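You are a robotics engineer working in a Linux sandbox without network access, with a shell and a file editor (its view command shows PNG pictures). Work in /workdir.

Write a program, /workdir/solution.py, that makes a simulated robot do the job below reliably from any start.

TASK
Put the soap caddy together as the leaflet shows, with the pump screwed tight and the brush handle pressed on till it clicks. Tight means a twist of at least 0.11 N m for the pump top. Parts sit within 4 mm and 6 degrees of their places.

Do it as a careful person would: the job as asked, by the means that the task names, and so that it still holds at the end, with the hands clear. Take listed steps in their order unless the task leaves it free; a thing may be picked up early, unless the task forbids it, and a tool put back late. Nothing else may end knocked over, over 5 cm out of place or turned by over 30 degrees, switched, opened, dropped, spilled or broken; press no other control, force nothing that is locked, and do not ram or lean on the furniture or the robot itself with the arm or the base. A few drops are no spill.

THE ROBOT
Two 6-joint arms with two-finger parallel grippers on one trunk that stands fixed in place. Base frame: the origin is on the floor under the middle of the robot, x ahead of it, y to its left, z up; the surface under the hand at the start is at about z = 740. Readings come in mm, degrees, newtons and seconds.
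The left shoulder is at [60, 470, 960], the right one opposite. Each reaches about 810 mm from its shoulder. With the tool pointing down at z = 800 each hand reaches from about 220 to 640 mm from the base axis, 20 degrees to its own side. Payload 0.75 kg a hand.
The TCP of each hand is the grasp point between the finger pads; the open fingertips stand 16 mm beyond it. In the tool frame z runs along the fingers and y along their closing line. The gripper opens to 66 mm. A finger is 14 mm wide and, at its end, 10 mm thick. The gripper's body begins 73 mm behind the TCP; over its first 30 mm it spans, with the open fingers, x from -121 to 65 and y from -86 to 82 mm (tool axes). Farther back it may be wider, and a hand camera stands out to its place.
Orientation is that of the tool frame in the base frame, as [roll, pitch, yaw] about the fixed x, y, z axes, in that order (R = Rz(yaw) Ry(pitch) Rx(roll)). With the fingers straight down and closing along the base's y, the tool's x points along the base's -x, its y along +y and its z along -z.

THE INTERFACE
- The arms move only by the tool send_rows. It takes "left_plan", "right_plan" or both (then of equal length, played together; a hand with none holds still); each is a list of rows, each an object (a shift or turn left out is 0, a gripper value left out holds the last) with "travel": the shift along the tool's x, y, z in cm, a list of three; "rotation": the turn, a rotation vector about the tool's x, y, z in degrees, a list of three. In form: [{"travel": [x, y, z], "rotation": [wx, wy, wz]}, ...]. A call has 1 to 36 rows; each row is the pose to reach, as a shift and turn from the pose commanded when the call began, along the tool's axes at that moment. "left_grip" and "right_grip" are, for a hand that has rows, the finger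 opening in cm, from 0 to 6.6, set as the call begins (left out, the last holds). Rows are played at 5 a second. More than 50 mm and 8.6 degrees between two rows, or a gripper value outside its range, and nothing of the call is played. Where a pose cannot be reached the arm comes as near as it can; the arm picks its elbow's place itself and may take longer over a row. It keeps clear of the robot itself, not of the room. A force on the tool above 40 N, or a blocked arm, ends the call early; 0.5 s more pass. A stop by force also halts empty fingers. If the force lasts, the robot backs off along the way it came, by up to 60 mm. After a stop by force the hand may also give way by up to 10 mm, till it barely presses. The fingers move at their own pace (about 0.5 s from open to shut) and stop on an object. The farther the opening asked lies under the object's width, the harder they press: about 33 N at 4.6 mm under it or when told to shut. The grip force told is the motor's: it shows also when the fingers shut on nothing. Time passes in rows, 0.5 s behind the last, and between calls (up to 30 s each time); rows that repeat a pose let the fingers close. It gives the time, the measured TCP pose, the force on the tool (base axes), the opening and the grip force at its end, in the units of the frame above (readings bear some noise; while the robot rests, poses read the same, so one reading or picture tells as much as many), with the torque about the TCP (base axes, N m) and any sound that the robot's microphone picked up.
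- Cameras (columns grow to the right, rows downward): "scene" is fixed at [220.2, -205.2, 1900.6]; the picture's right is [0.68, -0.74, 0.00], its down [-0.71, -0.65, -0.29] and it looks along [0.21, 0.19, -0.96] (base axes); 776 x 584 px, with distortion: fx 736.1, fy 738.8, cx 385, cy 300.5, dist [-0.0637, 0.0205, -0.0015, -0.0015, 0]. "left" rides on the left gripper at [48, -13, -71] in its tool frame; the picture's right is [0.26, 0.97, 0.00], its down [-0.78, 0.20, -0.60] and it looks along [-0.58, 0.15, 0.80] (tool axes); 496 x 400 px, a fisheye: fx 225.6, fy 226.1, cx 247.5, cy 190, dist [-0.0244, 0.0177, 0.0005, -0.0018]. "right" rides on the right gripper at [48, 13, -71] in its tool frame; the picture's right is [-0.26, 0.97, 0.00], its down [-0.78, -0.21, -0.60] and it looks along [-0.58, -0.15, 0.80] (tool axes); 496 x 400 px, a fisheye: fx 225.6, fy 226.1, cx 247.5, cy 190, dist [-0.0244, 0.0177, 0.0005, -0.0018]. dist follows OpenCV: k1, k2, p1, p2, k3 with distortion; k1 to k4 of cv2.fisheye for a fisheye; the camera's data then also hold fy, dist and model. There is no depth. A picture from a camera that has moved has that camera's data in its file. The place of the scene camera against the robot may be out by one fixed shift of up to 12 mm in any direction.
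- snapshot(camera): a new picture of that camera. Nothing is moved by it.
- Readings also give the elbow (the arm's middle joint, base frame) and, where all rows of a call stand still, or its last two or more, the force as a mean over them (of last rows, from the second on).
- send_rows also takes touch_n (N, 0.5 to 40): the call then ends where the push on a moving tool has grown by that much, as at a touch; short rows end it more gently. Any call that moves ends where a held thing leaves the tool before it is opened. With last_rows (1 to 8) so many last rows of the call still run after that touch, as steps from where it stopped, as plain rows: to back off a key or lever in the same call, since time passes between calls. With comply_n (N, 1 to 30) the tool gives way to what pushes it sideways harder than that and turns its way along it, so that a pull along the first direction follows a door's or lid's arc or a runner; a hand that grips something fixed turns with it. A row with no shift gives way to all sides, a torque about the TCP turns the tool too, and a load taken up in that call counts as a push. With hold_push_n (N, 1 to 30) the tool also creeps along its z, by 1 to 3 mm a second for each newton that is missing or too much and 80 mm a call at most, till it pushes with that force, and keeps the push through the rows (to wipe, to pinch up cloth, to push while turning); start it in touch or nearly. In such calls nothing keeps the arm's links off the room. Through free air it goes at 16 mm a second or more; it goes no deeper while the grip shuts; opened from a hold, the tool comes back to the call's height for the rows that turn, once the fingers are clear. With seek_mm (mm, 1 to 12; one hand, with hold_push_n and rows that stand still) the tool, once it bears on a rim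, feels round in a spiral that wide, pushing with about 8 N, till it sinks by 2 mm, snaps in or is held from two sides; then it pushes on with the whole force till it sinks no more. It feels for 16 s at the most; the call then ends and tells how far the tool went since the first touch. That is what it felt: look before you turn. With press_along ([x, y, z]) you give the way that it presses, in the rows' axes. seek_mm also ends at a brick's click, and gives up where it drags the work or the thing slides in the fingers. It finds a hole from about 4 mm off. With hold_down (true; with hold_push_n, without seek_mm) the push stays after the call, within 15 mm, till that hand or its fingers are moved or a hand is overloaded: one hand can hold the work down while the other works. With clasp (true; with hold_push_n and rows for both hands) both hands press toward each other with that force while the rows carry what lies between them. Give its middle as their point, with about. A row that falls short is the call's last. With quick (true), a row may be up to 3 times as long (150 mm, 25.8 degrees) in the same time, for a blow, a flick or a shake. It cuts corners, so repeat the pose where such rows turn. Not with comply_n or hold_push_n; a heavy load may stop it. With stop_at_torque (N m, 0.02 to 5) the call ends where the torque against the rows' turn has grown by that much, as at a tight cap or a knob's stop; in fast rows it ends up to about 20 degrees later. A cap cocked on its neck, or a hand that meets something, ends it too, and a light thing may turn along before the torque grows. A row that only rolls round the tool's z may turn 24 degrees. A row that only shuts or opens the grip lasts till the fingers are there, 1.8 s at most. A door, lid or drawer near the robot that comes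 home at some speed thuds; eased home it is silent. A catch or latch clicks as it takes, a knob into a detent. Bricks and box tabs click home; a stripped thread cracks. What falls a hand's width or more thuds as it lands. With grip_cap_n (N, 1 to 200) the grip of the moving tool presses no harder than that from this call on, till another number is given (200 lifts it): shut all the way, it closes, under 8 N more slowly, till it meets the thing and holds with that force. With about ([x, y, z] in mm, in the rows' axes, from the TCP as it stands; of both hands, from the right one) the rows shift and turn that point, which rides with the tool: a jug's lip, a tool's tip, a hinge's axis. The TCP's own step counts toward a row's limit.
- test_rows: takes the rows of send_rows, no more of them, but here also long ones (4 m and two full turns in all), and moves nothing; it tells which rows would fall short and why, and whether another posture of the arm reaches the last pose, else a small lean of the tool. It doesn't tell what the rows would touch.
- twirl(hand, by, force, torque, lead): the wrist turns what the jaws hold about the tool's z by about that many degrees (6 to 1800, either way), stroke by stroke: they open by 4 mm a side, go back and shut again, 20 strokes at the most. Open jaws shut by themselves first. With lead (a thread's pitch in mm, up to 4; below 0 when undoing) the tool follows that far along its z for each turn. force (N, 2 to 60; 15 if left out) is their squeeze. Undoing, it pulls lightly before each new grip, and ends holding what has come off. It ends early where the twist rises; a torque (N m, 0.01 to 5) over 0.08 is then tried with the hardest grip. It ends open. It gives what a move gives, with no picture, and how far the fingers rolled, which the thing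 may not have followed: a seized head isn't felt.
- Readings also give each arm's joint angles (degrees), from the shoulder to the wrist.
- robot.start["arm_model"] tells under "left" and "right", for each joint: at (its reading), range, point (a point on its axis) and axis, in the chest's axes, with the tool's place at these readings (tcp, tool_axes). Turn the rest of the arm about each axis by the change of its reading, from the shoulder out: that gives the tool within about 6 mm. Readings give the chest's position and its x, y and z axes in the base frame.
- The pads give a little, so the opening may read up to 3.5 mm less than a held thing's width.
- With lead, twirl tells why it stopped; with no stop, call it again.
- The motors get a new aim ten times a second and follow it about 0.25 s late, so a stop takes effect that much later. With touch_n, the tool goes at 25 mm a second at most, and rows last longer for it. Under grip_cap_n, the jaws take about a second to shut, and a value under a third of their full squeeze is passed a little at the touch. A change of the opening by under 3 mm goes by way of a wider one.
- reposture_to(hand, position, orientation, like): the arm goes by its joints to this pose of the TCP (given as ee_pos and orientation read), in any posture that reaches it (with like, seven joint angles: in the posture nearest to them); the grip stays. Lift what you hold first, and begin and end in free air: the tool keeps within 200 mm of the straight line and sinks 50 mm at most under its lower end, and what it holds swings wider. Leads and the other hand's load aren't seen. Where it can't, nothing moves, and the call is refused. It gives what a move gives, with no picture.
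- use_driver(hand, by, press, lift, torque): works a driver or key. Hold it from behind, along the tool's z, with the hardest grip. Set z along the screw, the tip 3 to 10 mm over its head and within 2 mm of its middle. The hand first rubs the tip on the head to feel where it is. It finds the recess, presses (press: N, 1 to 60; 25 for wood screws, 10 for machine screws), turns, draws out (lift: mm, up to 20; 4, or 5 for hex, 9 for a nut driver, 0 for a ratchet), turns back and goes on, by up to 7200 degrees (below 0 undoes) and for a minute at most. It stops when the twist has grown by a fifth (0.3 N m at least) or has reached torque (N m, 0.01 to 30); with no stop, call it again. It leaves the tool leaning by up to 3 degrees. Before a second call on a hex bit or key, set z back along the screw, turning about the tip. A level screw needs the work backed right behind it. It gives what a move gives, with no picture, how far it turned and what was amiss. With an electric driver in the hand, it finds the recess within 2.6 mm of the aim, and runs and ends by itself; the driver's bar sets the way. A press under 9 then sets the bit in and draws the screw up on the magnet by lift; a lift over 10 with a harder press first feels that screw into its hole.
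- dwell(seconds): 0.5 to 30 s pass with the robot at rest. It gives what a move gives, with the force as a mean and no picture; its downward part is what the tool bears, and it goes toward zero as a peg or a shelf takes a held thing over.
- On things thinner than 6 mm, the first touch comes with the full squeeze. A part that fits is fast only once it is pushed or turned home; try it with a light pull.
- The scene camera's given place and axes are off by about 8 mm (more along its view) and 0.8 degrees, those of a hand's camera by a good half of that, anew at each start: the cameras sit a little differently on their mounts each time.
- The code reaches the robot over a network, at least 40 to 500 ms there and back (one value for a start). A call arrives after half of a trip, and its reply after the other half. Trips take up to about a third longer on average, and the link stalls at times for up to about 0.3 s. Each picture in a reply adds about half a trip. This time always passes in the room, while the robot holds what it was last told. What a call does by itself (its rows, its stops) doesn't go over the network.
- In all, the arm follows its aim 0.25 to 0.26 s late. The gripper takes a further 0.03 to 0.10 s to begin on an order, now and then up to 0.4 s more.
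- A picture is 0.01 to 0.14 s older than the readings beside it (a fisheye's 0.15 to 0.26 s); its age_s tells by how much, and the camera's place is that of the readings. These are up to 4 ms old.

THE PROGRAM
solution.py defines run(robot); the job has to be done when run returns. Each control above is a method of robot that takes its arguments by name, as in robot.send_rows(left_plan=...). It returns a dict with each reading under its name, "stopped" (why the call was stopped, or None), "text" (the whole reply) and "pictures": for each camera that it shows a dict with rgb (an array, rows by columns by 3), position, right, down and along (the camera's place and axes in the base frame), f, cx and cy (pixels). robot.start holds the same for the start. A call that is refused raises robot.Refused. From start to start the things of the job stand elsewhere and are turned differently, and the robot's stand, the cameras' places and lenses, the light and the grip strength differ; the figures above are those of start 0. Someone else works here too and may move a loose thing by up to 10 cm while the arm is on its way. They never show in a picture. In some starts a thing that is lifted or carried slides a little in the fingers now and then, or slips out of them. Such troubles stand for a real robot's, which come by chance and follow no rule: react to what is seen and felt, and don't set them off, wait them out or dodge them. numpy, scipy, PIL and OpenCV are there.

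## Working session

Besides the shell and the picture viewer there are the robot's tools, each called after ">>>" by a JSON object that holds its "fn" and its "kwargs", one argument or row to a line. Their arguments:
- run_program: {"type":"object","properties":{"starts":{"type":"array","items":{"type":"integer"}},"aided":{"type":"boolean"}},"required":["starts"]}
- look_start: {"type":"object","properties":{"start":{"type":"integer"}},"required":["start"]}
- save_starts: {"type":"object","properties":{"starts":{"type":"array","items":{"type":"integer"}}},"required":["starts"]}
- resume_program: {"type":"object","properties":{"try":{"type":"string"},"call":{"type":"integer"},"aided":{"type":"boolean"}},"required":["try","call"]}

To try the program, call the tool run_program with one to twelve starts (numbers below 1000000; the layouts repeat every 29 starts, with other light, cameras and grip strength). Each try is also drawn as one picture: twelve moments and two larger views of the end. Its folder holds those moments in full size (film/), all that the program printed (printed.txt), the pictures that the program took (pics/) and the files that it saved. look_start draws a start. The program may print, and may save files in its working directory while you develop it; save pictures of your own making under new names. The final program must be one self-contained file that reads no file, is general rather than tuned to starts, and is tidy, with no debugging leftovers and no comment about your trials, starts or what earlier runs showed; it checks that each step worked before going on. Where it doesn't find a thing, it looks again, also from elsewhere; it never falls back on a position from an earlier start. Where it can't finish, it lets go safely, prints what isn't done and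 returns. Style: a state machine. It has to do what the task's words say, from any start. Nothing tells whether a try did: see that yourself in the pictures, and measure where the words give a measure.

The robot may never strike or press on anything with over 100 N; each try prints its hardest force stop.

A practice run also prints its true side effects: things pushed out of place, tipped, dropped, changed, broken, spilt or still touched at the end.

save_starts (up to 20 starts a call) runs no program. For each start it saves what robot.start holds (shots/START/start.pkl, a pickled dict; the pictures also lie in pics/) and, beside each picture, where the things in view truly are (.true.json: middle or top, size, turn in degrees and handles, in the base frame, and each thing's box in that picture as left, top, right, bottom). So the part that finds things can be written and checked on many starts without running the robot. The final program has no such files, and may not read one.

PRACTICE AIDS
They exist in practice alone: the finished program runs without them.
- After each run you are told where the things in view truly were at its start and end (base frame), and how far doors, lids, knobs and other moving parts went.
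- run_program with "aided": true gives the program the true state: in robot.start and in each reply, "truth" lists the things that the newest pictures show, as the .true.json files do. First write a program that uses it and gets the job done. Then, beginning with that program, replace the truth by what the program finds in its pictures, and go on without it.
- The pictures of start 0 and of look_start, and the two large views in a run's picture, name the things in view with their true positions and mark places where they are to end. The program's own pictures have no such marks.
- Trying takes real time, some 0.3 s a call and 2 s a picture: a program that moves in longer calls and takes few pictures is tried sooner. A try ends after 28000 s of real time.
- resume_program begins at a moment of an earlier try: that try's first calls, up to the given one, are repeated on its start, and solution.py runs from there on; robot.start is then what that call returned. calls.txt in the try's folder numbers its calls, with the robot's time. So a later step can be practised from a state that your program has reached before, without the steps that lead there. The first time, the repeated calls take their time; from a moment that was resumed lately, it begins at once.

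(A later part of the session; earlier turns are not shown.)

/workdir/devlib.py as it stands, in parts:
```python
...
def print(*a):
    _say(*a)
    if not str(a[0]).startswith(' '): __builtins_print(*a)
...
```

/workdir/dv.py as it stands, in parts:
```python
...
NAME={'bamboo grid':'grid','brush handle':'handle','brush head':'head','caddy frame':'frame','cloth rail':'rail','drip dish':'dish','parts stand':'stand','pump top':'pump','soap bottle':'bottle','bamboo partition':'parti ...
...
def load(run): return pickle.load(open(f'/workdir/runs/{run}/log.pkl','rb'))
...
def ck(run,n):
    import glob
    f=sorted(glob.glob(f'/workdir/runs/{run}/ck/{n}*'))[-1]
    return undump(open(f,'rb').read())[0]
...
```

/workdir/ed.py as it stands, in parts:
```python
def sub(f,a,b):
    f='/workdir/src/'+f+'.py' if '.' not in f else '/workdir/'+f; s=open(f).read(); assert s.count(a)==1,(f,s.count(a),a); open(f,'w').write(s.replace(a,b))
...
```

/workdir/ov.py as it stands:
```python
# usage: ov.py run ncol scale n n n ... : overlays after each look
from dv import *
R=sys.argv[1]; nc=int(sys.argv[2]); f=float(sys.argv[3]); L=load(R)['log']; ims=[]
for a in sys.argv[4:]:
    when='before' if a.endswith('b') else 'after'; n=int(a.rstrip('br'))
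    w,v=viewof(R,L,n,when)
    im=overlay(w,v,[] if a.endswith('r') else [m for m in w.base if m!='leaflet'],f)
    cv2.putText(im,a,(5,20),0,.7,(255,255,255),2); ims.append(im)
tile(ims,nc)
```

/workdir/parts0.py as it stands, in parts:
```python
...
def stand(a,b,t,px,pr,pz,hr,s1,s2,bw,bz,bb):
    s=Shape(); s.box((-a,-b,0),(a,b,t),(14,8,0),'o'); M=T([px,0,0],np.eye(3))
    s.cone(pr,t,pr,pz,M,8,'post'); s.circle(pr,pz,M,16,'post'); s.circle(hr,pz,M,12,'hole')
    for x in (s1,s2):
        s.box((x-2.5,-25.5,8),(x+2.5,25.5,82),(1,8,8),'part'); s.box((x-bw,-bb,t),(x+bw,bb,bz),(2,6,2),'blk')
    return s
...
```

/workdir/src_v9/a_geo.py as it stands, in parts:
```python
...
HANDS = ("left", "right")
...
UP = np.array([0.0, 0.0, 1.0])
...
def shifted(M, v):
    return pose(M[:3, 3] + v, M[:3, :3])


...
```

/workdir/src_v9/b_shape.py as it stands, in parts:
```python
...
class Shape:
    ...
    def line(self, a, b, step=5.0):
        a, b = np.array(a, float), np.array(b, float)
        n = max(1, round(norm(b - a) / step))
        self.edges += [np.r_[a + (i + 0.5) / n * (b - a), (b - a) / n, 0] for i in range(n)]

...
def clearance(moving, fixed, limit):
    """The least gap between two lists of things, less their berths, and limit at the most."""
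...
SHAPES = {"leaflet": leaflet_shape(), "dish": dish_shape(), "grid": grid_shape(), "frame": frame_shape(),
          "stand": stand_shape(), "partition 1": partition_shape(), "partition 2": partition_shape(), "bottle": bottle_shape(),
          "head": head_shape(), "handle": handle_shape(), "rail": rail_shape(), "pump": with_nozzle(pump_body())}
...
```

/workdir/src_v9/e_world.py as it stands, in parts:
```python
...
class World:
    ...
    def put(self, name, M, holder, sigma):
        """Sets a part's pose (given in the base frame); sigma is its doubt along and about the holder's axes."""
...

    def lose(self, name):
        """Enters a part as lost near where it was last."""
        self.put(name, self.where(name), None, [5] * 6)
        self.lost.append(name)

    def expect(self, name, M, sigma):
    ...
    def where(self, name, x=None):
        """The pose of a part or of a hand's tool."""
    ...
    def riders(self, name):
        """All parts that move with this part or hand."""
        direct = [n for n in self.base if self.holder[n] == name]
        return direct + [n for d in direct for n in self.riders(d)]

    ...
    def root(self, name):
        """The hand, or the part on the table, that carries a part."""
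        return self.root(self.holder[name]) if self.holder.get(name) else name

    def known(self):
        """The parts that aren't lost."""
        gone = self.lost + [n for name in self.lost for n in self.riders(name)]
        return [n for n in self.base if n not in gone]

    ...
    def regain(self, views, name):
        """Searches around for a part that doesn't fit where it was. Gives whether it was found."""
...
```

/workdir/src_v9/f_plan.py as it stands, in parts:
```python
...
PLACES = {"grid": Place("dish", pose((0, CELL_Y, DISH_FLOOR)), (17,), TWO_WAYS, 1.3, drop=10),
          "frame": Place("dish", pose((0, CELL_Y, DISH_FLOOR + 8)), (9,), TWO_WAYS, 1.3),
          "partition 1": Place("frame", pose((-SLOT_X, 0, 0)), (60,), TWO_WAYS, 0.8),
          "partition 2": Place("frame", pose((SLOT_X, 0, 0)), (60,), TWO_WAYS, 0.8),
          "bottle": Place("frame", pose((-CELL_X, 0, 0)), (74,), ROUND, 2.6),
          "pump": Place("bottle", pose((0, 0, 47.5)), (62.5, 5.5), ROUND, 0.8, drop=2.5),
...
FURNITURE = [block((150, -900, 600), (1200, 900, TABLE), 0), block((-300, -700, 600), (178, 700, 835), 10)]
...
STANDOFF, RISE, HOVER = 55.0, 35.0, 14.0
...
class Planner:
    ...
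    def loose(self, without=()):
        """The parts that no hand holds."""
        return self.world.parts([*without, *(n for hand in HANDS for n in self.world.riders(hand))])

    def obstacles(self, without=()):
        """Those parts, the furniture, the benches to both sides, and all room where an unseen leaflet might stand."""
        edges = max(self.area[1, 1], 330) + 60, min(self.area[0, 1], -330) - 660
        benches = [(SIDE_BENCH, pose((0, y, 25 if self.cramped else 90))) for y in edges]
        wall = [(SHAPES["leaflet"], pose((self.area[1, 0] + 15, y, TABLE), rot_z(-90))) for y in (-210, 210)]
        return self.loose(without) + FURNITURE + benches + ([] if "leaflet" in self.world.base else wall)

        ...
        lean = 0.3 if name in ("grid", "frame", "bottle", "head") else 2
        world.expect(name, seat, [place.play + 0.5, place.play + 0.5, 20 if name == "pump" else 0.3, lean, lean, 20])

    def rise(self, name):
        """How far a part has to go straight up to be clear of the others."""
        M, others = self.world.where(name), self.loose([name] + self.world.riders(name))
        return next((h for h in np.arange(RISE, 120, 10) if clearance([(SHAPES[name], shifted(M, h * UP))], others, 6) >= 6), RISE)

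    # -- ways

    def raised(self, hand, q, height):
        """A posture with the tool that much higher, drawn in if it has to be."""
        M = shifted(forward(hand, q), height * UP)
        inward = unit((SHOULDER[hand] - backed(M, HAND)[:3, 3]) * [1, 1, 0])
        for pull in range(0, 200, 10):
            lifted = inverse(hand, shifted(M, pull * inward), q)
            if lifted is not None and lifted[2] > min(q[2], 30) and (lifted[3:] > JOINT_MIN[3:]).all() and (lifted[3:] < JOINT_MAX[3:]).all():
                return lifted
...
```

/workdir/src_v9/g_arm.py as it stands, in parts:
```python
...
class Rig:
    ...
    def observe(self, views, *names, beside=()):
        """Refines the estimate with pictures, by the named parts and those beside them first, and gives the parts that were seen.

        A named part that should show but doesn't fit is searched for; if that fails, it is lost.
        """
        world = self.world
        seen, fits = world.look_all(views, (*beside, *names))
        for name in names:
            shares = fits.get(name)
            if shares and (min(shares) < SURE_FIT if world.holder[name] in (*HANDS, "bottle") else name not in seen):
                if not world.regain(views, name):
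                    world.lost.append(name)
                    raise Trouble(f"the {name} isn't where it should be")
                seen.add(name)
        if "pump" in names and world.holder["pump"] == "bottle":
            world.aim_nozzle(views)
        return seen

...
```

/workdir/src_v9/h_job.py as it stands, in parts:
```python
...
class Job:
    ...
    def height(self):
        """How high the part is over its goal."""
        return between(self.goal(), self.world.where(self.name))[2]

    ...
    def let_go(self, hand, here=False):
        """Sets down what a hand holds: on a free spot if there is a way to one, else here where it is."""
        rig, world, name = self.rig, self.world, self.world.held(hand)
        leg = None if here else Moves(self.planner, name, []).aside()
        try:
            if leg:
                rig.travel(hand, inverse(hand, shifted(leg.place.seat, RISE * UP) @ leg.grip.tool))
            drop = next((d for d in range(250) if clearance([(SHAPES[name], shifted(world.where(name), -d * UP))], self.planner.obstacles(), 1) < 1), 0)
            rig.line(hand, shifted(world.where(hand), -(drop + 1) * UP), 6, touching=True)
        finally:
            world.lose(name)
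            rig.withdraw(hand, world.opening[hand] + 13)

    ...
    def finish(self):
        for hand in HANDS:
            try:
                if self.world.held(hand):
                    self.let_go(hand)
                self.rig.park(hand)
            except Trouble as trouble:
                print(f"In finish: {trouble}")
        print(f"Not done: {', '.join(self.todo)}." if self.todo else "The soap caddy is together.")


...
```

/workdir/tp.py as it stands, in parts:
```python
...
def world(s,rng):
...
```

```bash
cd /workdir; cat ed.py mk.sh fin.sh; grep -n "lose(\|obstacles(\|loose(" src/*.py; python - <<'E'
from ed import *
sub('e_world','''    def lose(self, name):
        """Enters a part as lost near where it was last."""
        self.put(name, self.where(name), None, [5] * 6)
        self.lost.append(name)
''','''    def lose(self, name, fall):
        """Enters a part as lost after a fall of about that height."""
        self.put(name, shifted(self.where(name), -fall * UP), None, [5] * 6)
        self.lost.append(name)
''')
sub('f_plan','''        """Those parts, the furniture, the benches to both sides, and all room where an unseen leaflet might stand."""
''','''        """Those parts, the furniture, the benches to both sides, and all room where a lost part or an unseen leaflet might stand."""
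        parts = [(SHAPES[n], self.world.where(n)) for n in self.world.base if n not in without and self.world.root(n) not in HANDS]
''')
sub('f_plan','''        return self.loose(without) + FURNITURE''','''        return parts + FURNITURE''')
sub('f_plan','''    # -- ways
''','''    def fall(self, name):
        """How far a held part has to go straight down to meet something."""
        M, others = self.world.where(name), self.obstacles()
        return next((d for d in range(250) if clearance([(SHAPES[name], shifted(M, -d * UP))], others, 1) < 1), 0)

    # -- ways
''')
sub('h_job','''            drop = next((d for d in range(250) if clearance([(SHAPES[name], shifted(world.where(name), -d * UP))], self.planner.obstacles(), 1) < 1), 0)
            rig.line(hand, shifted(world.where(hand), -(drop + 1) * UP), 6, touching=True)
        finally:
            world.lose(name)
''','''            rig.line(hand, shifted(world.where(hand), -(self.planner.fall(name) + 1) * UP), 6, touching=True)
        finally:
            world.lose(name, self.planner.fall(name))
''')
sub('h_job','''                world.lose(name)
''','''                world.lose(name, self.planner.fall(name))
''')
sub('g_arm','''        A named part that should show but doesn't fit is searched for; if that fails, it is lost.
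''','''        A named part that should show but doesn't fit is searched for; if that fails and nothing on it is seen either, it is lost.
''')
sub('g_arm','''                if not world.regain(views, name):
''','''                if not world.regain(views, name) and seen.isdisjoint(world.riders(name)):
''')
sub('h_job','''        print(f"Not done: {', '.join(self.todo)}." if self.todo else "The soap caddy is together.")
''','''        undone = [name for name in PLACES if name in self.todo or name not in self.world.known()]
        print(f"Not done: {', '.join(undone)}." if undone else "The soap caddy is together.")
''')
E
diff -r src src_v9; ls runs/048_start1019/ck | tail -22; grep -n -B3 -A14 "In carry" runs/048_start1017/trace.txt | grep -v arrive | cut -c1-180
```

```text
def sub(f,a,b):
    f='/workdir/src/'+f+'.py' if '.' not in f else '/workdir/'+f; s=open(f).read(); assert s.count(a)==1,(f,s.count(a),a); open(f,'w').write(s.replace(a,b))
def block(f,start,end,new):
    f='/workdir/src/'+f+'.py'; s=open(f).read(); assert s.count(start)==1,(f,s.count(start),start); i=s.index(start); j=s.index(end,i+len(start)); open(f,'w').write(s[:i]+new+s[j:])
#!/bin/bash
# usage: mk.sh extra files...   builds solution.py from src
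cd /workdir; cat src/[a-z]_*.py | grep -v '^from [a-z]_[a-z]* import \*' > solution.py; for f in "$@"; do cat $f >> solution.py; done; python -m py_compile solution.py
#!/bin/bash
# builds the final solution.py from src
cd /workdir; python - <<'P'
import glob,re
parts=[]
for f in sorted(glob.glob('src/[a-z]_*.py')):
    lines=[l for l in open(f).read().split('\n') if not re.match(r'from [a-z]_[a-z]* import \*',l) and not l.endswith('# DEV')]
    parts.append('\n'.join(lines).strip('\n'))
open('solution.py','w').write('\n\n\n'.join(parts)+'\n')
P
python -m py_compile solution.py
src/e_world.py:117:    def lose(self, name):
src/f_plan.py:150:    def loose(self, without=()):
src/f_plan.py:154:    def obstacles(self, without=()):
src/f_plan.py:159:        return self.loose(without) + FURNITURE + benches + ([] if "leaflet" in self.world.base else wall)
src/f_plan.py:206:        M, others = self.world.where(name), self.loose([name] + self.world.riders(name))
src/f_plan.py:227:        fixed = self.obstacles() + self.moving(other(hand), self.world.joints(other(hand))) + self.world.arm(other(hand))[3:]
src/f_plan.py:277:        fixed = self.obstacles()
src/f_plan.py:286:        hiding = self.loose() + list(keep_off[:3]) + list(subjects)
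src/h_job.py:293:                if q is None or clearance(arm_things(hand, q, WIDE)[:3], self.planner.obstacles(), 10) < 10:
src/h_job.py:580:            drop = next((d for d in range(250) if clearance([(SHAPES[name], shifted(world.where(name), -d * UP))], self.planner.obstacles(), 1) < 1), 0)
src/h_job.py:583:            world.lose(name)
src/h_job.py:596:                world.lose(name)
src/h_job.py:613:        if clearance([(SHAPES[name], world.where(name))], self.planner.obstacles(), 8) < 8:
diff -r src/e_world.py src_v9/e_world.py
117,119c117,119
<     def lose(self, name, fall):
<         """Enters a part as lost after a fall of about that height."""
<         self.put(name, shifted(self.where(name), -fall * UP), None, [5] * 6)
---
>     def lose(self, name):
>         """Enters a part as lost near where it was last."""
>         self.put(name, self.where(name), None, [5] * 6)
diff -r src/f_plan.py src_v9/f_plan.py
155,156c155
<         """Those parts, the furniture, the benches to both sides, and all room where a lost part or an unseen leaflet might stand."""
<         parts = [(SHAPES[n], self.world.where(n)) for n in self.world.base if n not in without and self.world.root(n) not in HANDS]
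---
>         """Those parts, the furniture, the benches to both sides, and all room where an unseen leaflet might stand."""
160c159
<         return parts + FURNITURE + benches + ([] if "leaflet" in self.world.base else wall)
---
>         return self.loose(without) + FURNITURE + benches + ([] if "leaflet" in self.world.base else wall)
477_watch.pkl
478_insert.pkl
488_press.pkl
491_release.pkl
495_check.pkl
497_choose.pkl
497_inspect.pkl
502_recover.pkl
506_choose.pkl
506_seek.pkl
511_recover.pkl
515_choose.pkl
515_seek.pkl
523_choose.pkl
523_inspect.pkl
528_choose.pkl
528_wind.pkl
531_face.pkl
540_choose.pkl
540_inspect.pkl
544_finish.pkl
546_zend.pkl
421-   look 452 left 1.4s rail 0.96/2 dish 0.82/0
422-  slid [ 1.7  1.1 -0.1  0.1 -0.1 -0.6] sunk 15.450823837897651 15.912412618674132
423-452 carry rail t=1112 real=2385
424:In carry: the left arm stopped: stopped in row 10 (left hand): the held thing left the tool; the commanded pose is now the measured one
425-453 recover rail t=1120 real=2406
426-457 choose rail t=1126 real=2410
427-457 seek rail t=1126 real=2410
428-   look 462 left 0.3s dish 0.92/2
429-   look 463 right 2.5s frame 0.85/1 pump 0.90/1 dish 0.89/1 p2 0.95/5 p1 0.98/2
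430-   adopt rail [0.96, 0.96, 0.51, 0.0, 0.0, 0.0, 0.96, 0.96] [-0.6  0.7 -1.   0.  -0.1  0.2]
431-463 choose rail t=1164 real=2500
432-464 approach rail t=1164 real=2530 left cost 10.7 z [ 0.  1. -0.] at [  0.   -9.5 135.2] w 18 to None True
433-   look 467 left 1.9s rail 0.97/1 dish 0.92/3 frame 0.74/3 stand 0.93/0 pump 0.89/2
434-   look 469 left 1.4s rail 0.95/1 dish 0.84/3 stand 0.94/0 pump 0.89/1
435-   look 471 left 0.5s rail 0.92/2 dish 0.80/2 stand 0.90/1
436-471 grip rail t=1202 real=2560
Traceback (most recent call last):
  File "<stdin>", line 16, in <module>
  File "/workdir/ed.py", line 2, in sub
    f='/workdir/src/'+f+'.py' if '.' not in f else '/workdir/'+f; s=open(f).read(); assert s.count(a)==1,(f,s.count(a),a); open(f,'w').write(s.replace(a,b))
                                                                                           ^^^^^^^^^^^^^
AssertionError: ('/workdir/src/f_plan.py', 2, '    # -- ways\n')
```

```bash
cd /workdir; python - <<'E'
from ed import *
sub('f_plan','''others, 6) >= 6), RISE)

''','''others, 6) >= 6), RISE)

    def fall(self, name):
        """How far a held part has to go straight down to meet something."""
        M, others = self.world.where(name), self.obstacles()
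        return next((d for d in range(250) if clearance([(SHAPES[name], shifted(M, -d * UP))], others, 1) < 1), 0)

''')
sub('h_job','''            drop = next((d for d in range(250) if clearance([(SHAPES[name], shifted(world.where(name), -d * UP))], self.planner.obstacles(), 1) < 1), 0)
            rig.line(hand, shifted(world.where(hand), -(drop + 1) * UP), 6, touching=True)
        finally:
            world.lose(name)
''','''            rig.line(hand, shifted(world.where(hand), -(self.planner.fall(name) + 1) * UP), 6, touching=True)
        finally:
            world.lose(name, self.planner.fall(name))
''')
sub('h_job','''                world.lose(name)
''','''                world.lose(name, self.planner.fall(name))
''')
sub('g_arm','''        A named part that should show but doesn't fit is searched for; if that fails, it is lost.
''','''        A named part that should show but doesn't fit is searched for; if that fails and nothing on it is seen either, it is lost.
''')
sub('g_arm','''                if not world.regain(views, name):
''','''                if not world.regain(views, name) and seen.isdisjoint(world.riders(name)):
''')
sub('h_job','''        print(f"Not done: {', '.join(self.todo)}." if self.todo else "The soap caddy is together.")
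''','''        undone = [name for name in PLACES if name in self.todo or name not in self.world.known()]
        print(f"Not done: {', '.join(undone)}." if undone else "The soap caddy is together.")
''')
E
diff -r src src_v9 | grep -v pycache; sed -n 325,545p src/f_plan.py
```

```text
diff -r src/e_world.py src_v9/e_world.py
117,119c117,119
<     def lose(self, name, fall):
<         """Enters a part as lost after a fall of about that height."""
<         self.put(name, shifted(self.where(name), -fall * UP), None, [5] * 6)
---
>     def lose(self, name):
>         """Enters a part as lost near where it was last."""
>         self.put(name, self.where(name), None, [5] * 6)
diff -r src/f_plan.py src_v9/f_plan.py
155,156c155
<         """Those parts, the furniture, the benches to both sides, and all room where a lost part or an unseen leaflet might stand."""
<         parts = [(SHAPES[n], self.world.where(n)) for n in self.world.base if n not in without and self.world.root(n) not in HANDS]
---
>         """Those parts, the furniture, the benches to both sides, and all room where an unseen leaflet might stand."""
160c159
<         return parts + FURNITURE + benches + ([] if "leaflet" in self.world.base else wall)
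---
>         return self.loose(without) + FURNITURE + benches + ([] if "leaflet" in self.world.base else wall)
209,213d207
< 
<     def fall(self, name):
<         """How far a held part has to go straight down to meet something."""
<         M, others = self.world.where(name), self.obstacles()
<         return next((d for d in range(250) if clearance([(SHAPES[name], shifted(M, -d * UP))], others, 1) < 1), 0)
diff -r src/g_arm.py src_v9/g_arm.py
249c249
<         A named part that should show but doesn't fit is searched for; if that fails and nothing on it is seen either, it is lost.
---
>         A named part that should show but doesn't fit is searched for; if that fails, it is lost.
256c256
<                 if not world.regain(views, name) and seen.isdisjoint(world.riders(name)):
---
>                 if not world.regain(views, name):
diff -r src/h_job.py src_v9/h_job.py
580c580,581
<             rig.line(hand, shifted(world.where(hand), -(self.planner.fall(name) + 1) * UP), 6, touching=True)
---
>             drop = next((d for d in range(250) if clearance([(SHAPES[name], shifted(world.where(name), -d * UP))], self.planner.obstacles(), 1) < 1), 0)
>             rig.line(hand, shifted(world.where(hand), -(drop + 1) * UP), 6, touching=True)
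582c583
<             world.lose(name, self.planner.fall(name))
---
>             world.lose(name)
595c596
<                 world.lose(name, self.planner.fall(name))
---
>                 world.lose(name)
640,641c641
<         undone = [name for name in PLACES if name in self.todo or name not in self.world.known()]
<         print(f"Not done: {', '.join(undone)}." if undone else "The soap caddy is together.")
---
>         print(f"Not done: {', '.join(self.todo)}." if self.todo else "The soap caddy is together.")
    place: Place
    then: object = None  # the leg of the other hand, which takes the part over in the air


class Moves:
    """Finds the cheapest way to bring a part to its place: in one grip, from hand to hand, or by a spot on the table."""

    def __init__(self, planner, name, failed):
        """failed are legs that led to trouble; grips like theirs cost more."""
        world = planner.world
        self.planner, self.world, self.name, self.shape, self.failed = planner, world, name, SHAPES[name], failed
        self.others, self.obstacles = (things([name] + world.riders(name)) for things in (planner.loose, planner.obstacles))
        self.source, self.memo = Place(None, world.where(name), (planner.rise(name) - HOVER,)), {}
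        self.ends = [Place(None, planner.goal(PLACES[name].turned(a)), PLACES[name].gates, (a,)) for a in PLACES[name].turns]
        self.holder = world.holder[name] if world.holder[name] in HANDS else None
        self.all = self.legs(GRIPS[name] + SHALLOW_GRIPS.get(name, []) * planner.cramped)
        self.first = self.all
        if self.holder:
            width = world.opening[self.holder]
            grip = Grip(inv(self.source.seat) @ world.where(self.holder), width, min(WIDE, width + 12), 0)
            self.first = [Leg(0, self.holder, grip, self.source)]

    def legs(self, grips):
        return [Leg(g.cost + self.shyness(hand, g), hand, g, self.source) for hand in HANDS for g in grips]

    def shyness(self, hand, grip):
        return 1.5 * sum(leg.hand == hand and np.abs((leg.grip.tool - grip.tool) * [50, 50, 50, 1]).max() < 15 for leg in self.failed)

    # -- costs

    def remembered(self, function, leg, place):
        if place is self.source and self.holder:
            return 0.0
        M, lift = place.seat @ leg.grip.tool, max(RISE, place.entry + HOVER)
        key = function.__name__, leg.hand, lift, leg.grip.width, (np.round(M[:3] * [50, 50, 50, 1]) + 0.0).tobytes()
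        if key not in self.memo:
            self.memo[key] = function(leg, M, lift, place)
        return self.memo[key]

    def reach(self, leg, place):
        """The cost of the postures that grip the part at a place, come and go there, and rise from there."""
        def reach(leg, M, lift, _):
            cost = 0.5 * (1 + M[2, 2]) + strain(inverse(leg.hand, M)) if M[2, 2] < 0.2 else np.inf
            if cost < np.inf and strain(inverse(leg.hand, backed(M, STANDOFF))) < np.inf:
                return cost + 0.3 * strain(inverse(leg.hand, shifted(M, (lift + 6) * UP)))
            return np.inf

        return self.remembered(reach, leg, place)

    def room(self, leg, place):
        """The cost of how near those postures come to things."""
        def room(leg, M, lift, place):
            least, grip = 10, leg.grip
            for N, lifted in [(backed(M, d), False) for d in (0, 15, STANDOFF)] + [(shifted(M, f * lift * UP), True) for f in (0, 0.5, 1)]:
                q = inverse(leg.hand, N)
                if q is None:
                    return np.inf
                things = arm_things(leg.hand, q, grip.width if lifted else grip.opening)[:3]
                things[0] = things[0][0], shifted(N, 3 * UP)  # the fingertips may touch what the part stands on
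                least = clearance(things, self.obstacles, least)
                if not lifted and not (leg.hand == self.holder and leg.grip is self.first[0].grip):
                    least = clearance([(finger_shape(grip.opening), N), things[1]], [(self.shape, place.seat)], least - 2) + 2
                if least < 1:
                    return np.inf
            return 4 / least - 0.4

        return self.remembered(room, leg, place)

    def ranked(self, legs, *also):
        """The legs that can be done, the cheapest first, with the costs at their places and at those other places."""
        heap = [(leg.cost + sum(self.reach(leg, p) for p in (*also, leg.place)), i, False) for i, leg in enumerate(legs)]
        heapq.heapify(heap)
        while heap and heap[0][0] < np.inf:
            cost, i, whole = heapq.heappop(heap)
            if whole:
                yield legs[i]._replace(cost=cost)
                continue
            for place in (*also, legs[i].place):
                cost += self.room(legs[i], place) if cost < np.inf else 0
            heapq.heappush(heap, (cost, i, True))

    def cheapest(self, legs, count):
        """For each hand the cheapest so many of the legs that differ in their grips."""
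        found = {}
        for hand in HANDS:
            goal = len(found) + count
            for leg in self.ranked([leg for leg in legs if leg.hand == hand]):
                found.setdefault((hand, id(leg.grip)), leg)
                if len(found) == goal:
                    break
        return list(found.values())

    def to_ends(self, legs):
        return [leg._replace(place=end) for leg in legs for end in self.ends]

    def true_end(self, leg):
        return leg._replace(place=PLACES[self.name].turned(*leg.place.turns))

    # -- ways

    def direct(self):
        legs = [leg for leg in self.first if self.reach(leg, self.source) < np.inf]
        if self.holder:
            legs = [leg._replace(cost=2 * self.shyness(leg.hand, leg.grip)) for leg in legs]
        leg = next(self.ranked(self.to_ends(legs), self.source), None)
        return leg and self.true_end(leg)

    def handover(self):
        """The first leg of a way from hand to hand, at the cost of both."""
        takes = self.cheapest(self.first, 120)
        gives = self.cheapest(self.to_ends([leg for leg in self.all if leg.grip.tool[2, 2] < 0.2 and leg.hand != self.holder]), 120)
        if not takes or not gives:
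            return None
        A, B = (np.array([leg.grip.tool for leg in legs]) for legs in (takes, gives))
        apart = (A[:, :3, 2] @ B[:, :3, 2].T < 0.45) & (norm((A @ [0, 0, 8, 1])[:, None] - B @ [0, 0, 8, 1]) > 17)
        pairs = sorted((takes[i].cost + gives[j].cost, i, j) for i, j in zip(*np.nonzero(apart)) if takes[i].hand != gives[j].hand)
        fitting = []
        for cost, i, j in pairs[:1500]:
            a, b = ([(shape, backed(leg.grip.tool, d)) for d in (0, 25) for shape in (finger_shape(leg.grip.opening), BODY[leg.hand])]
                    for leg in (takes[i], gives[j]))
            gap = clearance(a[:2], b[:2], 15)
            gap = min(clearance(a[:2], b[2:], gap), clearance(a[2:], b[:2], gap)) if gap > 5 else gap
            if gap > 5:
                fitting.append((cost + 15 / gap - 1, takes[i], gives[j]))
            if len(fitting) == 25:
                break
        meetings = [(cost + extra + self.reach(a, spot) + self.reach(b, spot), a, b, spot)
                    for cost, a, b in sorted(fitting, key=lambda f: f[0])[:10] for extra, spot in self.meeting_spots(a, b)]
        best = None
        for cost, a, b, spot in sorted(meetings, key=lambda m: m[0])[:300]:
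            if cost < (best.cost if best else np.inf) and clearance([(self.shape, spot.seat)], self.obstacles, 25) >= 25:
                cost += 3 * (self.room(a, spot) + self.room(b, spot))
                if cost < (best.cost if best else np.inf):
                    best = Leg(cost, a.hand, a.grip, spot, self.true_end(b))
        return best

    def meeting_spots(self, a, b):
        """Places low over the table where two grips come from their arms' own sides, each with the cost of its height."""
        left, right = (leg.grip.tool[:3, 2] for leg in sorted((a, b), key=lambda leg: leg.hand))
        across, ahead = unit(right - left), unit(right + left + 1e-3)
        ahead = unit(ahead - across * (ahead @ across))
        random, low = self.world.random, self.planner.area[0]
        for _ in range(100):
            R = from_vector(random.normal(0, 18, 3)) @ rot_y(random.uniform(110, 190)) @ np.array([np.cross(across, ahead), across, ahead])
            middle = random.uniform((low[0] + 70, -120, TABLE + 50), (low[0] + 260, 120, TABLE + 220))
            yield (middle[2] - TABLE - 50) / 120, Place(None, pose(middle - R @ self.shape.middle, R))

    def by_table(self, takes, rest, seats):
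        """The cheapest of the takes with a seat on the table as its end, at the cost of both legs."""
        gives = self.cheapest(self.to_ends(self.from_above(self.all, rest)), 25)
        ways = []
        for seat in itertools.islice(seats, 300 if takes and gives else 0):
            spot = Place(None, seat)
            ways.append((sum(min(leg.cost + self.reach(leg, spot) for leg in legs) for legs in (takes, gives)), spot))
        best = None
        for cost, spot in sorted(ways, key=lambda w: w[0])[:25]:
            if cost < (best.cost if best else np.inf):
                first, second = (next(self.ranked([leg._replace(place=spot) for leg in legs]), None) for legs in (takes, gives))
                if first and second and (not best or first.cost + second.cost < best.cost):
                    best = first._replace(cost=first.cost + second.cost)
        return best

    @staticmethod
    def from_above(legs, rest):
        """The legs whose grips suit a part that lies on the table in that way."""
        return [leg for leg in legs if (rest @ leg.grip.tool)[2, 2] < -0.4
                and apply(rest @ leg.grip.tool, finger_shape(leg.grip.opening).corners)[:, 2].min() > -2]

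    def within(self, seat, gap):
        corners = apply(seat, self.shape.corners)[:, :2]
        return (corners > self.planner.area[0]).all() and (corners < self.planner.area[1]).all() \
            and clearance([(self.shape, seat)], self.others, gap) >= gap

    def free_seats(self, rest):
        """Places on the table with room around them; a part that can roll is kept well away from the edges."""
        random, area = self.world.random, self.planner.area + np.array([[100, 70], [0, -70]]) * (PLACES[self.name].turns == ROUND)
        seats = (resting(self.name, rest, random.uniform(*area), random.uniform(0, 360)) for _ in range(4000))
        return (seat for seat in seats if self.within(seat, 25))

    def detour(self):
        """A leg that sets the part down on a free spot."""
        legs = [self.by_table(self.cheapest(self.from_above(self.first, rest), 25), rest, self.free_seats(rest)) for rest in RESTS[self.name][0]]
        return min(filter(None, legs), key=lambda leg: leg.cost, default=None)

    def aside(self):
        """A leg that just sets the held part down in easy reach: as it rests best or, failing that, as low as the grip allows."""
        leaning = [pose(R=rot_y(lean) @ DOWN @ self.first[0].grip.tool[:3, :3].T) for lean in both_ways(65, 5)]
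        leaning = [shifted(M, -apply(M, self.shape.corners)[:, 2].min() * UP) for M in leaning]
        for rest in (*RESTS[self.name][0], *sorted(leaning, key=lambda M: apply(M, self.shape.middle)[2])):
            legs = [leg._replace(place=Place(None, seat), cost=norm(seat[:3, 3] - SHOULDER[self.holder]) / 100)
                    for leg in self.from_above(self.first, rest) for seat in itertools.islice(self.free_seats(rest), 100)]
            for leg in self.ranked(legs):
                return leg
        return None

    def drag(self):
        """A leg that slides a flat part over the table, with the fingertips on top of it."""
        M, random = self.source.seat, self.world.random
        corners, middle = apply(M, self.shape.corners), apply(M, self.shape.middle)
        if self.holder or corners[:, 2].max() > TABLE + 11:
            return None
        top = corners[np.argsort(corners[:, 2])[-4:]]
        points = [top.mean(0) + f * (corner - top.mean(0)) for corner in top for f in (0.2, 0.5, 0.7)]
        grips = [g._replace(tool=inv(M) @ g.tool) for point, a, lean in itertools.product(points, range(0, 360, 20), (-60, -45, -30, 30, 45, 60))
                 for g in pinches(point + 7.3 * abs(np.sin(np.radians(lean))) * UP, rot_z(a) @ Y, -UP, 0, 0, [lean], 0, 4)]

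        def seats():
            for shift, turn in zip(random.uniform(-120, 120, (1500, 2)), random.uniform(-50, 50, 1500)):
                way = [shifted(*spun(M, middle, [f * turn]), [*(f * shift), 0]) for f in (1, 0.7, 0.4, 0.15)]
                if all(self.within(N, gap) for N, gap in zip(way, (15, 10, 6, 2))):
                    yield way[0]

        return self.by_table(self.cheapest(self.legs(grips), 25), shifted(M, -np.r_[M[:2, 3], TABLE]), seats())

    def best(self, toll):
        """The first leg of the cheapest way, or None; a second leg costs toll more."""
        best = self.direct()
        for way, extra in ((self.detour, toll), (self.handover, toll), (self.drag, toll + 4)):
            if not best or best.cost > extra + 1.5:
                leg = way()
                if leg and (not best or leg.cost + extra < best.cost):
```

```bash
cd /workdir; export OMP_NUM_THREADS=1 OPENBLAS_NUM_THREADS=1; python - <<'E'
from dv import *
j=ck('048_start1019','502_recover'); print(j.world.lost, j.first_sight[0].file, len(j.planner.obstacles()), j.world.known())
j=ck('048_start1017','453_recover'); import time; t=time.time(); print(j.planner.fall('rail'), time.time()-t, j.world.where('rail')[:3,3])
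E
echo '{"resume":"/workdir/runs/048_start1019/ck/502_recover.pkl"}' > dev.json; ./mk.sh devlib.py
```

```text
['bottle'] /workdir/runs/048_start1019/first_view.pkl 16 ['leaflet', 'dish', 'frame', 'grid', 'stand', 'partition 1', 'partition 2', 'handle', 'head', 'rail']
198 0.06856393814086914 [300.35 351.48 945.82]
```

>>> {"fn": "resume_program", "kwargs": {
  "try": "048_start1019",
  "call": 503,
  "aided": true
}}

```text
start 1019: the program ran to its end; ended at 1557 s after 41 calls; force stops 0; side effects: none; picture: runs/049_start1019/film.png
truly, at the start (base frame, mm): drip dish middle [334.0, -98.0, 758.0], turned -79.0 degrees; bamboo grid middle [494.0, -96.0, 744.0], turned -82.0 degrees; caddy frame middle [481.0, 165.0, 770.0], turned 96.0 degrees; bamboo partition middle [551.0, -241.0, 785.0], turned -81.0 degrees; bamboo partition middle [558.0, -286.0, 785.0], turned -81.0 degrees; soap bottle middle [284.0, -366.0, 795.0], turned 101.0 degrees; brush head middle [411.0, -289.0, 761.0], turned 153.0 degrees; cloth rail middle [328.0, 126.0, 747.0], turned -93.0 degrees; pump top middle [524.0, 2.0, 764.0], turned -26.0 degrees; brush handle middle [444.0, -391.0, 767.0], turned -44.0 degrees; parts stand middle [559.0, -291.0, 781.0], turned -81.0 degrees; check valve middle [300.0, 267.0, 754.0], turned -90.0 degrees; hose nozzle middle [405.0, 290.0, 762.0], turned -90.0 degrees; check valve middle [300.0, 315.0, 754.0], turned -90.0 degrees; hose nozzle middle [405.0, 360.0, 762.0], turned -90.0 degrees; teal mailer left inner wall middle [313.0, -556.0, 741.0], turned to 0.0 degrees (shut 90.0, open 0.0)
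truly, at the end (base frame, mm): drip dish middle [334.0, -98.0, 758.0], turned -79.0 degrees; bamboo grid middle [321.0, -101.0, 754.0], turned 101.0 degrees; caddy frame middle [321.0, -101.0, 788.0], turned 102.0 degrees; bamboo partition middle [329.0, -142.0, 795.0], turned -79.0 degrees; bamboo partition middle [312.0, -62.0, 795.0], turned -78.0 degrees; soap bottle middle [307.0, -34.0, 813.0], turned -5.0 degrees; brush head middle [333.0, -169.0, 779.0], turned -134.0 degrees; cloth rail middle [371.0, -91.0, 822.0], turned 101.0 degrees; pump top middle [297.0, -38.0, 847.0], turned -69.0 degrees; brush handle middle [333.0, -169.0, 818.0], turned 44.0 degrees; compression nut middle [310.0, 385.0, 751.0], turned -90.0 degrees; teal mailer left inner wall middle [313.0, -556.0, 741.0], turned to 0.0 degrees (shut 90.0, open 0.0); teal mailer left wall top middle [313.0, -590.0, 741.0], turned to 0.0 degrees (shut 90.0, open 0.0); hose nozzle middle [405.0, 360.0, 762.0], turned -90.0 degrees; check valve middle [300.0, 315.0, 754.0], turned -90.0 degrees; teal mailer left outer wall middle [313.0, -625.0, 741.0], turned to -0.0 degrees (shut 90.0, open 0.0)
truly, parts that move: teal mailer left inner wall turns from 90 (shut) to 0 (open) degrees: 0 at the start, 0 to 0 on the way, 0 at the end; teal mailer left wall top turns from 90 (shut) to 0 (open) degrees: 0 at the start, 0 to 0 on the way, 0 at the end; teal mailer left outer wall turns from 90 (shut) to 0 (open) degrees: -0 at the start, -0 to -0 on the way, -0 at the end; teal mailer left front ear turns from 90 (shut) to 0 (open) degrees: -0 at the start, -0 to -0 on the way, -0 at the end; teal mailer left back ear turns from 90 (shut) to 0 (open) degrees: 0 at the start, 0 to 0 on the way, 0 at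 the end; teal mailer left lid wing turns from 90 (shut) to 0 (open) degrees: 0 at the start, 0 to 0 on the way, 0 at the end
In inspect: the handle isn't where it should be
Not done: pump.
calls 543 real 309 {'dwell': 15, 'send_rows': 155, 'snapshot': 18} 04:34:37 MB 302 cpu 124
```

```bash
cd /workdir; cp final_v1.py solution.py; grep -v -E '^    arrive' runs/049_start1019/trace.txt | cut -c1-260
```

```text
502 recover rail t=1309 real=0
506 choose rail t=1315 real=6
506 seek rail t=1315 real=6
   look 513 right 1.1s frame 0.65/0 rail 0.99/1 dish 0.98/1 p1 0.93/2 p2 0.90/0 handle 0.55/2
   look 514 left 0.9s dish 0.81/0 frame 0.60/1 rail 0.80/1 p1 0.43/1
   adopt bottle [0.55, 0.0, 0.56, 0.59, 0.72, 0.7] [-2.8  4.1 18.2 -0.2  0.3 45.7]
   look 518 right 1.3s frame 0.67/1 dish 0.77/1 rail 0.87/1 stand 0.92/0 p2 0.87/0 handle 0.42/1 p1 0.83/4
   look 519 left 1.0s frame 0.73/1 dish 0.94/1 rail 0.97/0 p1 0.78/1 p2 0.86/0
   adopt bottle [0.76, 0.57, 0.53, 0.53, 0.51, 0.55] [ 2.  -0.7  1.5 -1.2  0.1 -0.1]
519 choose bottle t=1386 real=101
519 inspect bottle t=1386 real=101
   look 523 right 2.1s frame 0.73/1 rail 0.94/1 pump 0.59/1 p2 0.81/0 bottle 0.64/0 handle 0.54/4 p1 0.32/0 dish 0.84/0 stand 0.88/1
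   look 524 left 1.4s frame 0.75/0 pump 0.78/2 rail 0.92/2 bottle 0.65/0 p1 0.81/0 p2 - handle - dish 0.91/1
   look 524 left 1.6s frame 0.75/0 pump 0.76/2 rail 0.91/0 bottle 0.65/0 p1 0.86/0 p2 - handle - dish 0.91/1
   look 523 right 2.7s frame 0.75/1 rail 0.94/3 pump 0.57/5 p2 0.81/0 handle 0.57/4 bottle 0.65/0 p1 0.25/0 dish 0.85/1 stand 0.89/1
   adopt bottle [0.63] [-0.   0.1 -0.   0.  -0.  -0.1]
   adopt bottle [0.63, 0.56, 0.36, 0.56, 0.36, 0.0] [-0.   0.1 -0.   0.  -0.  -0.1]
   adopt bottle [0.63] [-0.1 -0.1  0.6  0.1 -0.3 -0. ]
   adopt pump [0.65] [0. 0. 0. 0. 0. 0.]
   adopt pump [0.65, 0.79, 0.67, 0.79, 0.64] [ -0.9   1.   -0.2   1.2  -1.2 133.6]
   adopt handle [0.56] [ 0.  0.  0. -0. -0. -0.]
   adopt handle [0.55, 0.38, 0.54, 0.31, 0.36, 0.56] [ 0.  0.  0. -0. -0. -0.]
   adopt handle [0.56] [ 0.  0.  0. -0. -0. -0.]
In inspect: the handle isn't where it should be
524 recover bottle t=1413 real=156
528 choose bottle t=1447 real=173
528 seek bottle t=1447 real=173
   look 535 right 0.9s dish 0.93/1 frame 0.80/4 stand 0.97/1 rail 0.96/1
   look 536 left 1.4s frame 0.79/1 dish 0.93/1 pump 0.87/2 rail 0.97/1 p2 0.92/1 stand 0.98/3 p1 0.94/1
   adopt handle [0.77, 0.7, 0.76, 0.4, 0.46] [ 0.8  1.1  0.4 -1.8  2.1 -0. ]
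536 choose handle t=1492 real=226
536 inspect handle t=1492 real=226
   look 540 right 1.9s frame 0.75/1 rail 0.91/1 pump 0.88/1 p2 0.79/1 bottle 0.62/1 handle 0.58/0 p1 0.96/0 dish 0.95/2
   look 541 left 1.7s frame 0.77/1 pump 0.90/1 rail 1.00/1 bottle 0.46/1 p1 0.21/0 handle - p2 - dish 0.87/0 stand 0.90/0
   look 541 left 2.0s frame 0.78/1 pump 0.91/1 rail 1.00/1 bottle 0.54/2 p1 0.22/0 handle - p2 - dish 0.88/0 stand 0.91/0
   look 540 right 1.6s frame 0.74/1 rail 0.91/1 pump 0.86/1 p2 0.77/2 bottle 0.62/1 handle 0.61/0 p1 0.96/0 dish 0.95/1
   adopt bottle [0.53] [-0.  0. -0. -0. -0. -0.]
   adopt bottle [0.52, 0.33, 0.0, 0.59, 0.29, 0.41] [-0.  0. -0. -0. -0. -0.]
   adopt bottle [0.52] [-0.  0. -0. -0. -0. -0.]
   nozzle -3 0.74 0.74
  inspect 11.762663619315134 [ 0.1  2.5 -0. ] {'grid': array([-0.9,  0.7, -0.2,  0. , -0. , -0.2]), 'frame': array([ 0.7, -0.1, -0.6, -0.1,  0. ,  0.2]), 'partition 1': array([ 0.8, -0.6,  0.5,  0.4, -0.3, -0.3]), 'partition 2': array([ 1.1, -0.5,  0.3,  0.7, 
541 finish handle t=1528 real=283
Not done: pump.
```

```bash
cd /workdir; export OMP_NUM_THREADS=1 OPENBLAS_NUM_THREADS=1; cat > t43.py <<'E'
from dv import *
L=load('049_start1019')['log']
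for e in L:
    r=e['r']; s=''
    if 'right_ee_pos' in r: s=f"L {r['left_ee_pos']} {r['left_wrist_force']} R {r['right_ee_pos']} {r['right_wrist_force']} {r.get('heard') or ''}"
    T={NAME.get(t['name']):(t.get('centre'),t.get('yaw')) for t in r.get('truth') or [] if NAME.get(t['name']) in('pump','bottle','handle')}
    print(e['n'],e['name'],e['k'].get('camera') or [k for k in e['k']][0],s,T or '')
E
python t43.py | cut -c1-220; python ov.py 049_start1019 3 1.2 513 514 518 519 523 524 535 536 540
```

```text
503 dwell seconds L [317.7, 39.8, 838.8] [-1.1, 0.1, 0.7] R [287.7, 13.9, 924.2] [0.1, -2.0, 0.3]  {'bottle': ([307.0, -34.0, 813.0], -5.0), 'pump': ([297.0, -38.0, 847.0], -69.0), 'handle': ([333.0, -169.0, 818.0], 44.0
504 send_rows right_plan L [317.7, 39.7, 838.8] [0.0, 1.2, 1.2] R [287.6, 13.5, 924.3] [-0.4, -2.5, -0.9]  {'bottle': ([307.0, -34.0, 813.0], -5.0), 'pump': ([297.0, -38.0, 847.0], -69.0), 'handle': ([333.0, -169.0, 818.
505 send_rows right_plan L [317.7, 39.7, 838.7] [-0.4, 0.2, 0.6] R [287.5, 13.5, 924.4] [0.5, 0.5, -1.0]  {'bottle': ([307.0, -34.0, 813.0], -5.0), 'pump': ([297.0, -38.0, 847.0], -69.0), 'handle': ([333.0, -169.0, 818.0
506 send_rows right_plan L [317.7, 39.6, 838.6] [-1.0, -0.1, 0.7] R [272.1, 22.2, 959.5] [-2.3, -7.7, -0.9]  {'bottle': ([307.0, -34.0, 813.0], -5.0), 'pump': ([297.0, -38.0, 847.0], -69.0), 'handle': ([333.0, -169.0, 81
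507 send_rows left_plan L [306.9, 477.7, 978.2] [0.0, 0.3, 1.9] R [271.9, 22.7, 959.6] [-0.9, -5.7, -1.2]  {'bottle': ([307.0, -34.0, 813.0], -5.0), 'pump': ([297.0, -38.0, 847.0], -69.0), 'handle': ([333.0, -169.0, 818.
508 send_rows right_plan L [306.1, 477.8, 977.1] [0.3, -0.1, 1.1] R [297.6, -470.7, 992.2] [2.7, 0.1, 1.0]  {'bottle': ([307.0, -34.0, 813.0], -5.0), 'pump': ([297.0, -38.0, 847.0], -69.0), 'handle': ([333.0, -169.0, 818
509 send_rows right_plan L [306.0, 477.8, 976.9] [0.4, 0.7, 2.1] R [294.1, -470.6, 980.1] [3.1, 0.4, 1.1]  {'bottle': ([307.0, -34.0, 813.0], -5.0), 'pump': ([297.0, -38.0, 847.0], -69.0), 'handle': ([333.0, -169.0, 818.
510 snapshot scene  {'bottle': ([307.0, -34.0, 813.0], -5.0), 'pump': ([297.0, -38.0, 847.0], -69.0), 'handle': ([333.0, -169.0, 818.0], 44.0)}
511 send_rows right_plan L [305.7, 477.9, 975.8] [0.3, -0.3, 0.8] R [286.6, -86.8, 904.4] [0.6, 0.5, 1.0]  {'bottle': ([307.0, -34.0, 813.0], -5.0), 'pump': ([297.0, -38.0, 847.0], -69.0), 'handle': ([333.0, -169.0, 818.
512 send_rows left_plan L [278.1, 43.0, 890.6] [0.7, -0.5, 1.2] R [286.2, -87.3, 902.7] [-0.1, 0.9, 0.6]  {'bottle': ([307.0, -34.0, 813.0], -5.0), 'pump': ([297.0, -38.0, 847.0], -69.0), 'handle': ([333.0, -169.0, 818.0
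513 snapshot right  {'bottle': ([307.0, -34.0, 813.0], -5.0), 'pump': ([297.0, -38.0, 847.0], -69.0), 'handle': ([333.0, -169.0, 818.0], 44.0)}
514 snapshot left  {'bottle': ([307.0, -34.0, 813.0], -5.0), 'pump': ([297.0, -38.0, 847.0], -69.0), 'handle': ([333.0, -169.0, 818.0], 44.0)}
515 send_rows left_plan L [306.1, 477.0, 978.0] [0.3, 0.2, 2.0] R [285.6, -87.9, 901.0] [1.2, 0.0, 0.0]  {'bottle': ([307.0, -34.0, 813.0], -5.0), 'pump': ([297.0, -38.0, 847.0], -69.0), 'handle': ([333.0, -169.0, 818.0]
516 send_rows right_plan L [305.4, 476.6, 976.8] [-0.5, 0.1, 1.1] R [275.5, -78.5, 922.9] [0.4, 0.4, 2.2]  {'bottle': ([307.0, -34.0, 813.0], -5.0), 'pump': ([297.0, -38.0, 847.0], -69.0), 'handle': ([333.0, -169.0, 818.
517 send_rows left_plan L [341.8, -2.4, 925.4] [0.9, -1.3, 1.1] R [274.6, -79.2, 920.5] [-1.3, -0.4, 1.1]  {'bottle': ([307.0, -34.0, 813.0], -5.0), 'pump': ([297.0, -38.0, 847.0], -69.0), 'handle': ([333.0, -169.0, 818.
518 snapshot right  {'bottle': ([307.0, -34.0, 813.0], -5.0), 'pump': ([297.0, -38.0, 847.0], -69.0), 'handle': ([333.0, -169.0, 818.0], 44.0)}
519 snapshot left  {'bottle': ([307.0, -34.0, 813.0], -5.0), 'pump': ([297.0, -38.0, 847.0], -69.0), 'handle': ([333.0, -169.0, 818.0], 44.0)}
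520 send_rows left_plan L [306.7, 476.6, 977.6] [2.9, 0.2, 0.7] R [273.9, -79.8, 919.4] [-0.5, 0.0, 0.2]  {'bottle': ([307.0, -34.0, 813.0], -5.0), 'pump': ([297.0, -38.0, 847.0], -69.0), 'handle': ([333.0, -169.0, 818.0
521 send_rows right_plan L [305.8, 476.8, 977.0] [2.1, -0.2, 0.8] R [291.2, -52.0, 934.6] [-2.1, -3.8, -0.5]  {'bottle': ([307.0, -34.0, 813.0], -5.0), 'pump': ([297.0, -38.0, 847.0], -69.0), 'handle': ([333.0, -169.0, 8
522 send_rows left_plan L [322.3, 83.1, 952.8] [-2.5, 2.5, -0.7] R [291.4, -50.9, 934.7] [-1.7, -2.6, -0.1]  {'bottle': ([307.0, -34.0, 813.0], -5.0), 'pump': ([297.0, -38.0, 847.0], -69.0), 'handle': ([333.0, -169.0, 81
523 snapshot right  {'bottle': ([307.0, -34.0, 813.0], -5.0), 'pump': ([297.0, -38.0, 847.0], -69.0), 'handle': ([333.0, -169.0, 818.0], 44.0)}
524 snapshot left  {'bottle': ([307.0, -34.0, 813.0], -5.0), 'pump': ([297.0, -38.0, 847.0], -69.0), 'handle': ([333.0, -169.0, 818.0], 44.0)}
525 dwell seconds L [323.3, 80.7, 953.1] [-0.1, 1.7, 0.2] R [291.3, -49.9, 933.4] [-0.6, -0.8, 0.0]  {'bottle': ([307.0, -34.0, 813.0], -5.0), 'pump': ([297.0, -38.0, 847.0], -69.0), 'handle': ([333.0, -169.0, 818.0], 44
526 send_rows right_plan L [323.3, 80.6, 953.1] [0.7, 0.1, -0.2] R [290.8, -49.9, 933.5] [0.6, -0.6, -0.1]  {'bottle': ([307.0, -34.0, 813.0], -5.0), 'pump': ([297.0, -38.0, 847.0], -69.0), 'handle': ([333.0, -169.0, 818
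527 send_rows right_plan L [323.3, 80.6, 953.1] [-1.4, 0.5, 0.2] R [290.8, -49.8, 933.5] [0.5, 0.1, 0.5]  {'bottle': ([307.0, -34.0, 813.0], -5.0), 'pump': ([297.0, -38.0, 847.0], -69.0), 'handle': ([333.0, -169.0, 818.0
528 send_rows right_plan L [323.3, 80.6, 953.0] [-0.5, -0.2, 0.8] R [294.2, -51.9, 972.7] [0.7, 0.5, -1.5]  {'bottle': ([307.0, -34.0, 813.0], -5.0), 'pump': ([297.0, -38.0, 847.0], -69.0), 'handle': ([333.0, -169.0, 818
529 send_rows left_plan L [307.1, 476.7, 979.1] [0.7, -0.9, 2.9] R [294.8, -51.3, 974.8] [0.8, 1.1, -2.2]  {'bottle': ([307.0, -34.0, 813.0], -5.0), 'pump': ([297.0, -38.0, 847.0], -69.0), 'handle': ([333.0, -169.0, 818.
530 send_rows right_plan L [306.5, 477.0, 977.8] [-0.4, -0.5, 1.2] R [296.0, -470.5, 981.6] [1.5, 0.3, 1.3]  {'bottle': ([307.0, -34.0, 813.0], -5.0), 'pump': ([297.0, -38.0, 847.0], -69.0), 'handle': ([333.0, -169.0, 81
531 snapshot scene  {'bottle': ([307.0, -34.0, 813.0], -5.0), 'pump': ([297.0, -38.0, 847.0], -69.0), 'handle': ([333.0, -169.0, 818.0], 44.0)}
532 send_rows right_plan L [306.0, 477.0, 976.6] [0.3, -0.5, 2.0] R [338.6, -200.7, 885.1] [0.9, 0.7, 1.9]  {'bottle': ([307.0, -34.0, 813.0], -5.0), 'pump': ([297.0, -38.0, 847.0], -69.0), 'handle': ([333.0, -169.0, 818
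533 send_rows left_plan L [262.9, -122.4, 976.4] [-1.3, 4.7, -1.0] R [336.8, -202.2, 882.0] [-0.8, 0.2, 1.1]  {'bottle': ([307.0, -34.0, 813.0], -5.0), 'pump': ([297.0, -38.0, 847.0], -69.0), 'handle': ([333.0, -169.0, 8
534 send_rows left_plan L [262.2, -123.0, 916.5] [0.2, -0.4, 1.7] R [336.7, -202.2, 881.8] [0.1, 0.6, 0.6]  {'bottle': ([307.0, -34.0, 813.0], -5.0), 'pump': ([297.0, -38.0, 847.0], -69.0), 'handle': ([333.0, -169.0, 818
535 snapshot right  {'bottle': ([307.0, -34.0, 813.0], -5.0), 'pump': ([297.0, -38.0, 847.0], -69.0), 'handle': ([333.0, -169.0, 818.0], 44.0)}
536 snapshot left  {'bottle': ([307.0, -34.0, 813.0], -5.0), 'pump': ([297.0, -38.0, 847.0], -69.0), 'handle': ([333.0, -169.0, 818.0], 44.0)}
537 send_rows left_plan L [306.0, 474.8, 976.1] [3.7, -0.6, 0.8] R [336.4, -202.4, 880.9] [-0.3, 0.0, 0.5]  {'bottle': ([307.0, -34.0, 813.0], -5.0), 'pump': ([297.0, -38.0, 847.0], -69.0), 'handle': ([333.0, -169.0, 818
538 send_rows right_plan L [304.9, 475.6, 975.3] [1.2, 0.0, -0.6] R [289.3, 9.8, 925.1] [-2.0, -8.3, -1.3]  {'bottle': ([307.0, -34.0, 813.0], -5.0), 'pump': ([297.0, -38.0, 847.0], -69.0), 'handle': ([333.0, -169.0, 818
539 send_rows left_plan L [316.9, 40.5, 838.3] [-2.0, 2.3, 1.5] R [289.2, 10.8, 925.3] [-1.3, -3.9, -0.2]  {'bottle': ([307.0, -34.0, 813.0], -5.0), 'pump': ([297.0, -38.0, 847.0], -69.0), 'handle': ([333.0, -169.0, 818.
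540 snapshot right  {'bottle': ([307.0, -34.0, 813.0], -5.0), 'pump': ([297.0, -38.0, 847.0], -69.0), 'handle': ([333.0, -169.0, 818.0], 44.0)}
541 snapshot left  {'bottle': ([307.0, -34.0, 813.0], -5.0), 'pump': ([297.0, -38.0, 847.0], -69.0), 'handle': ([333.0, -169.0, 818.0], 44.0)}
542 send_rows left_plan L [306.4, 476.1, 978.2] [3.2, -0.2, 0.2] R [288.9, 11.0, 924.3] [-0.9, -2.3, -0.2]  {'bottle': ([307.0, -34.0, 813.0], -5.0), 'pump': ([297.0, -38.0, 847.0], -69.0), 'handle': ([333.0, -169.0, 818
543 send_rows right_plan L [305.2, 476.4, 977.6] [1.9, -0.5, -0.5] R [294.9, -470.4, 979.8] [-0.1, 0.0, 1.2]  {'bottle': ([307.0, -34.0, 813.0], -5.0), 'pump': ([297.0, -38.0, 847.0], -69.0), 'handle': ([333.0, -169.0, 8
```

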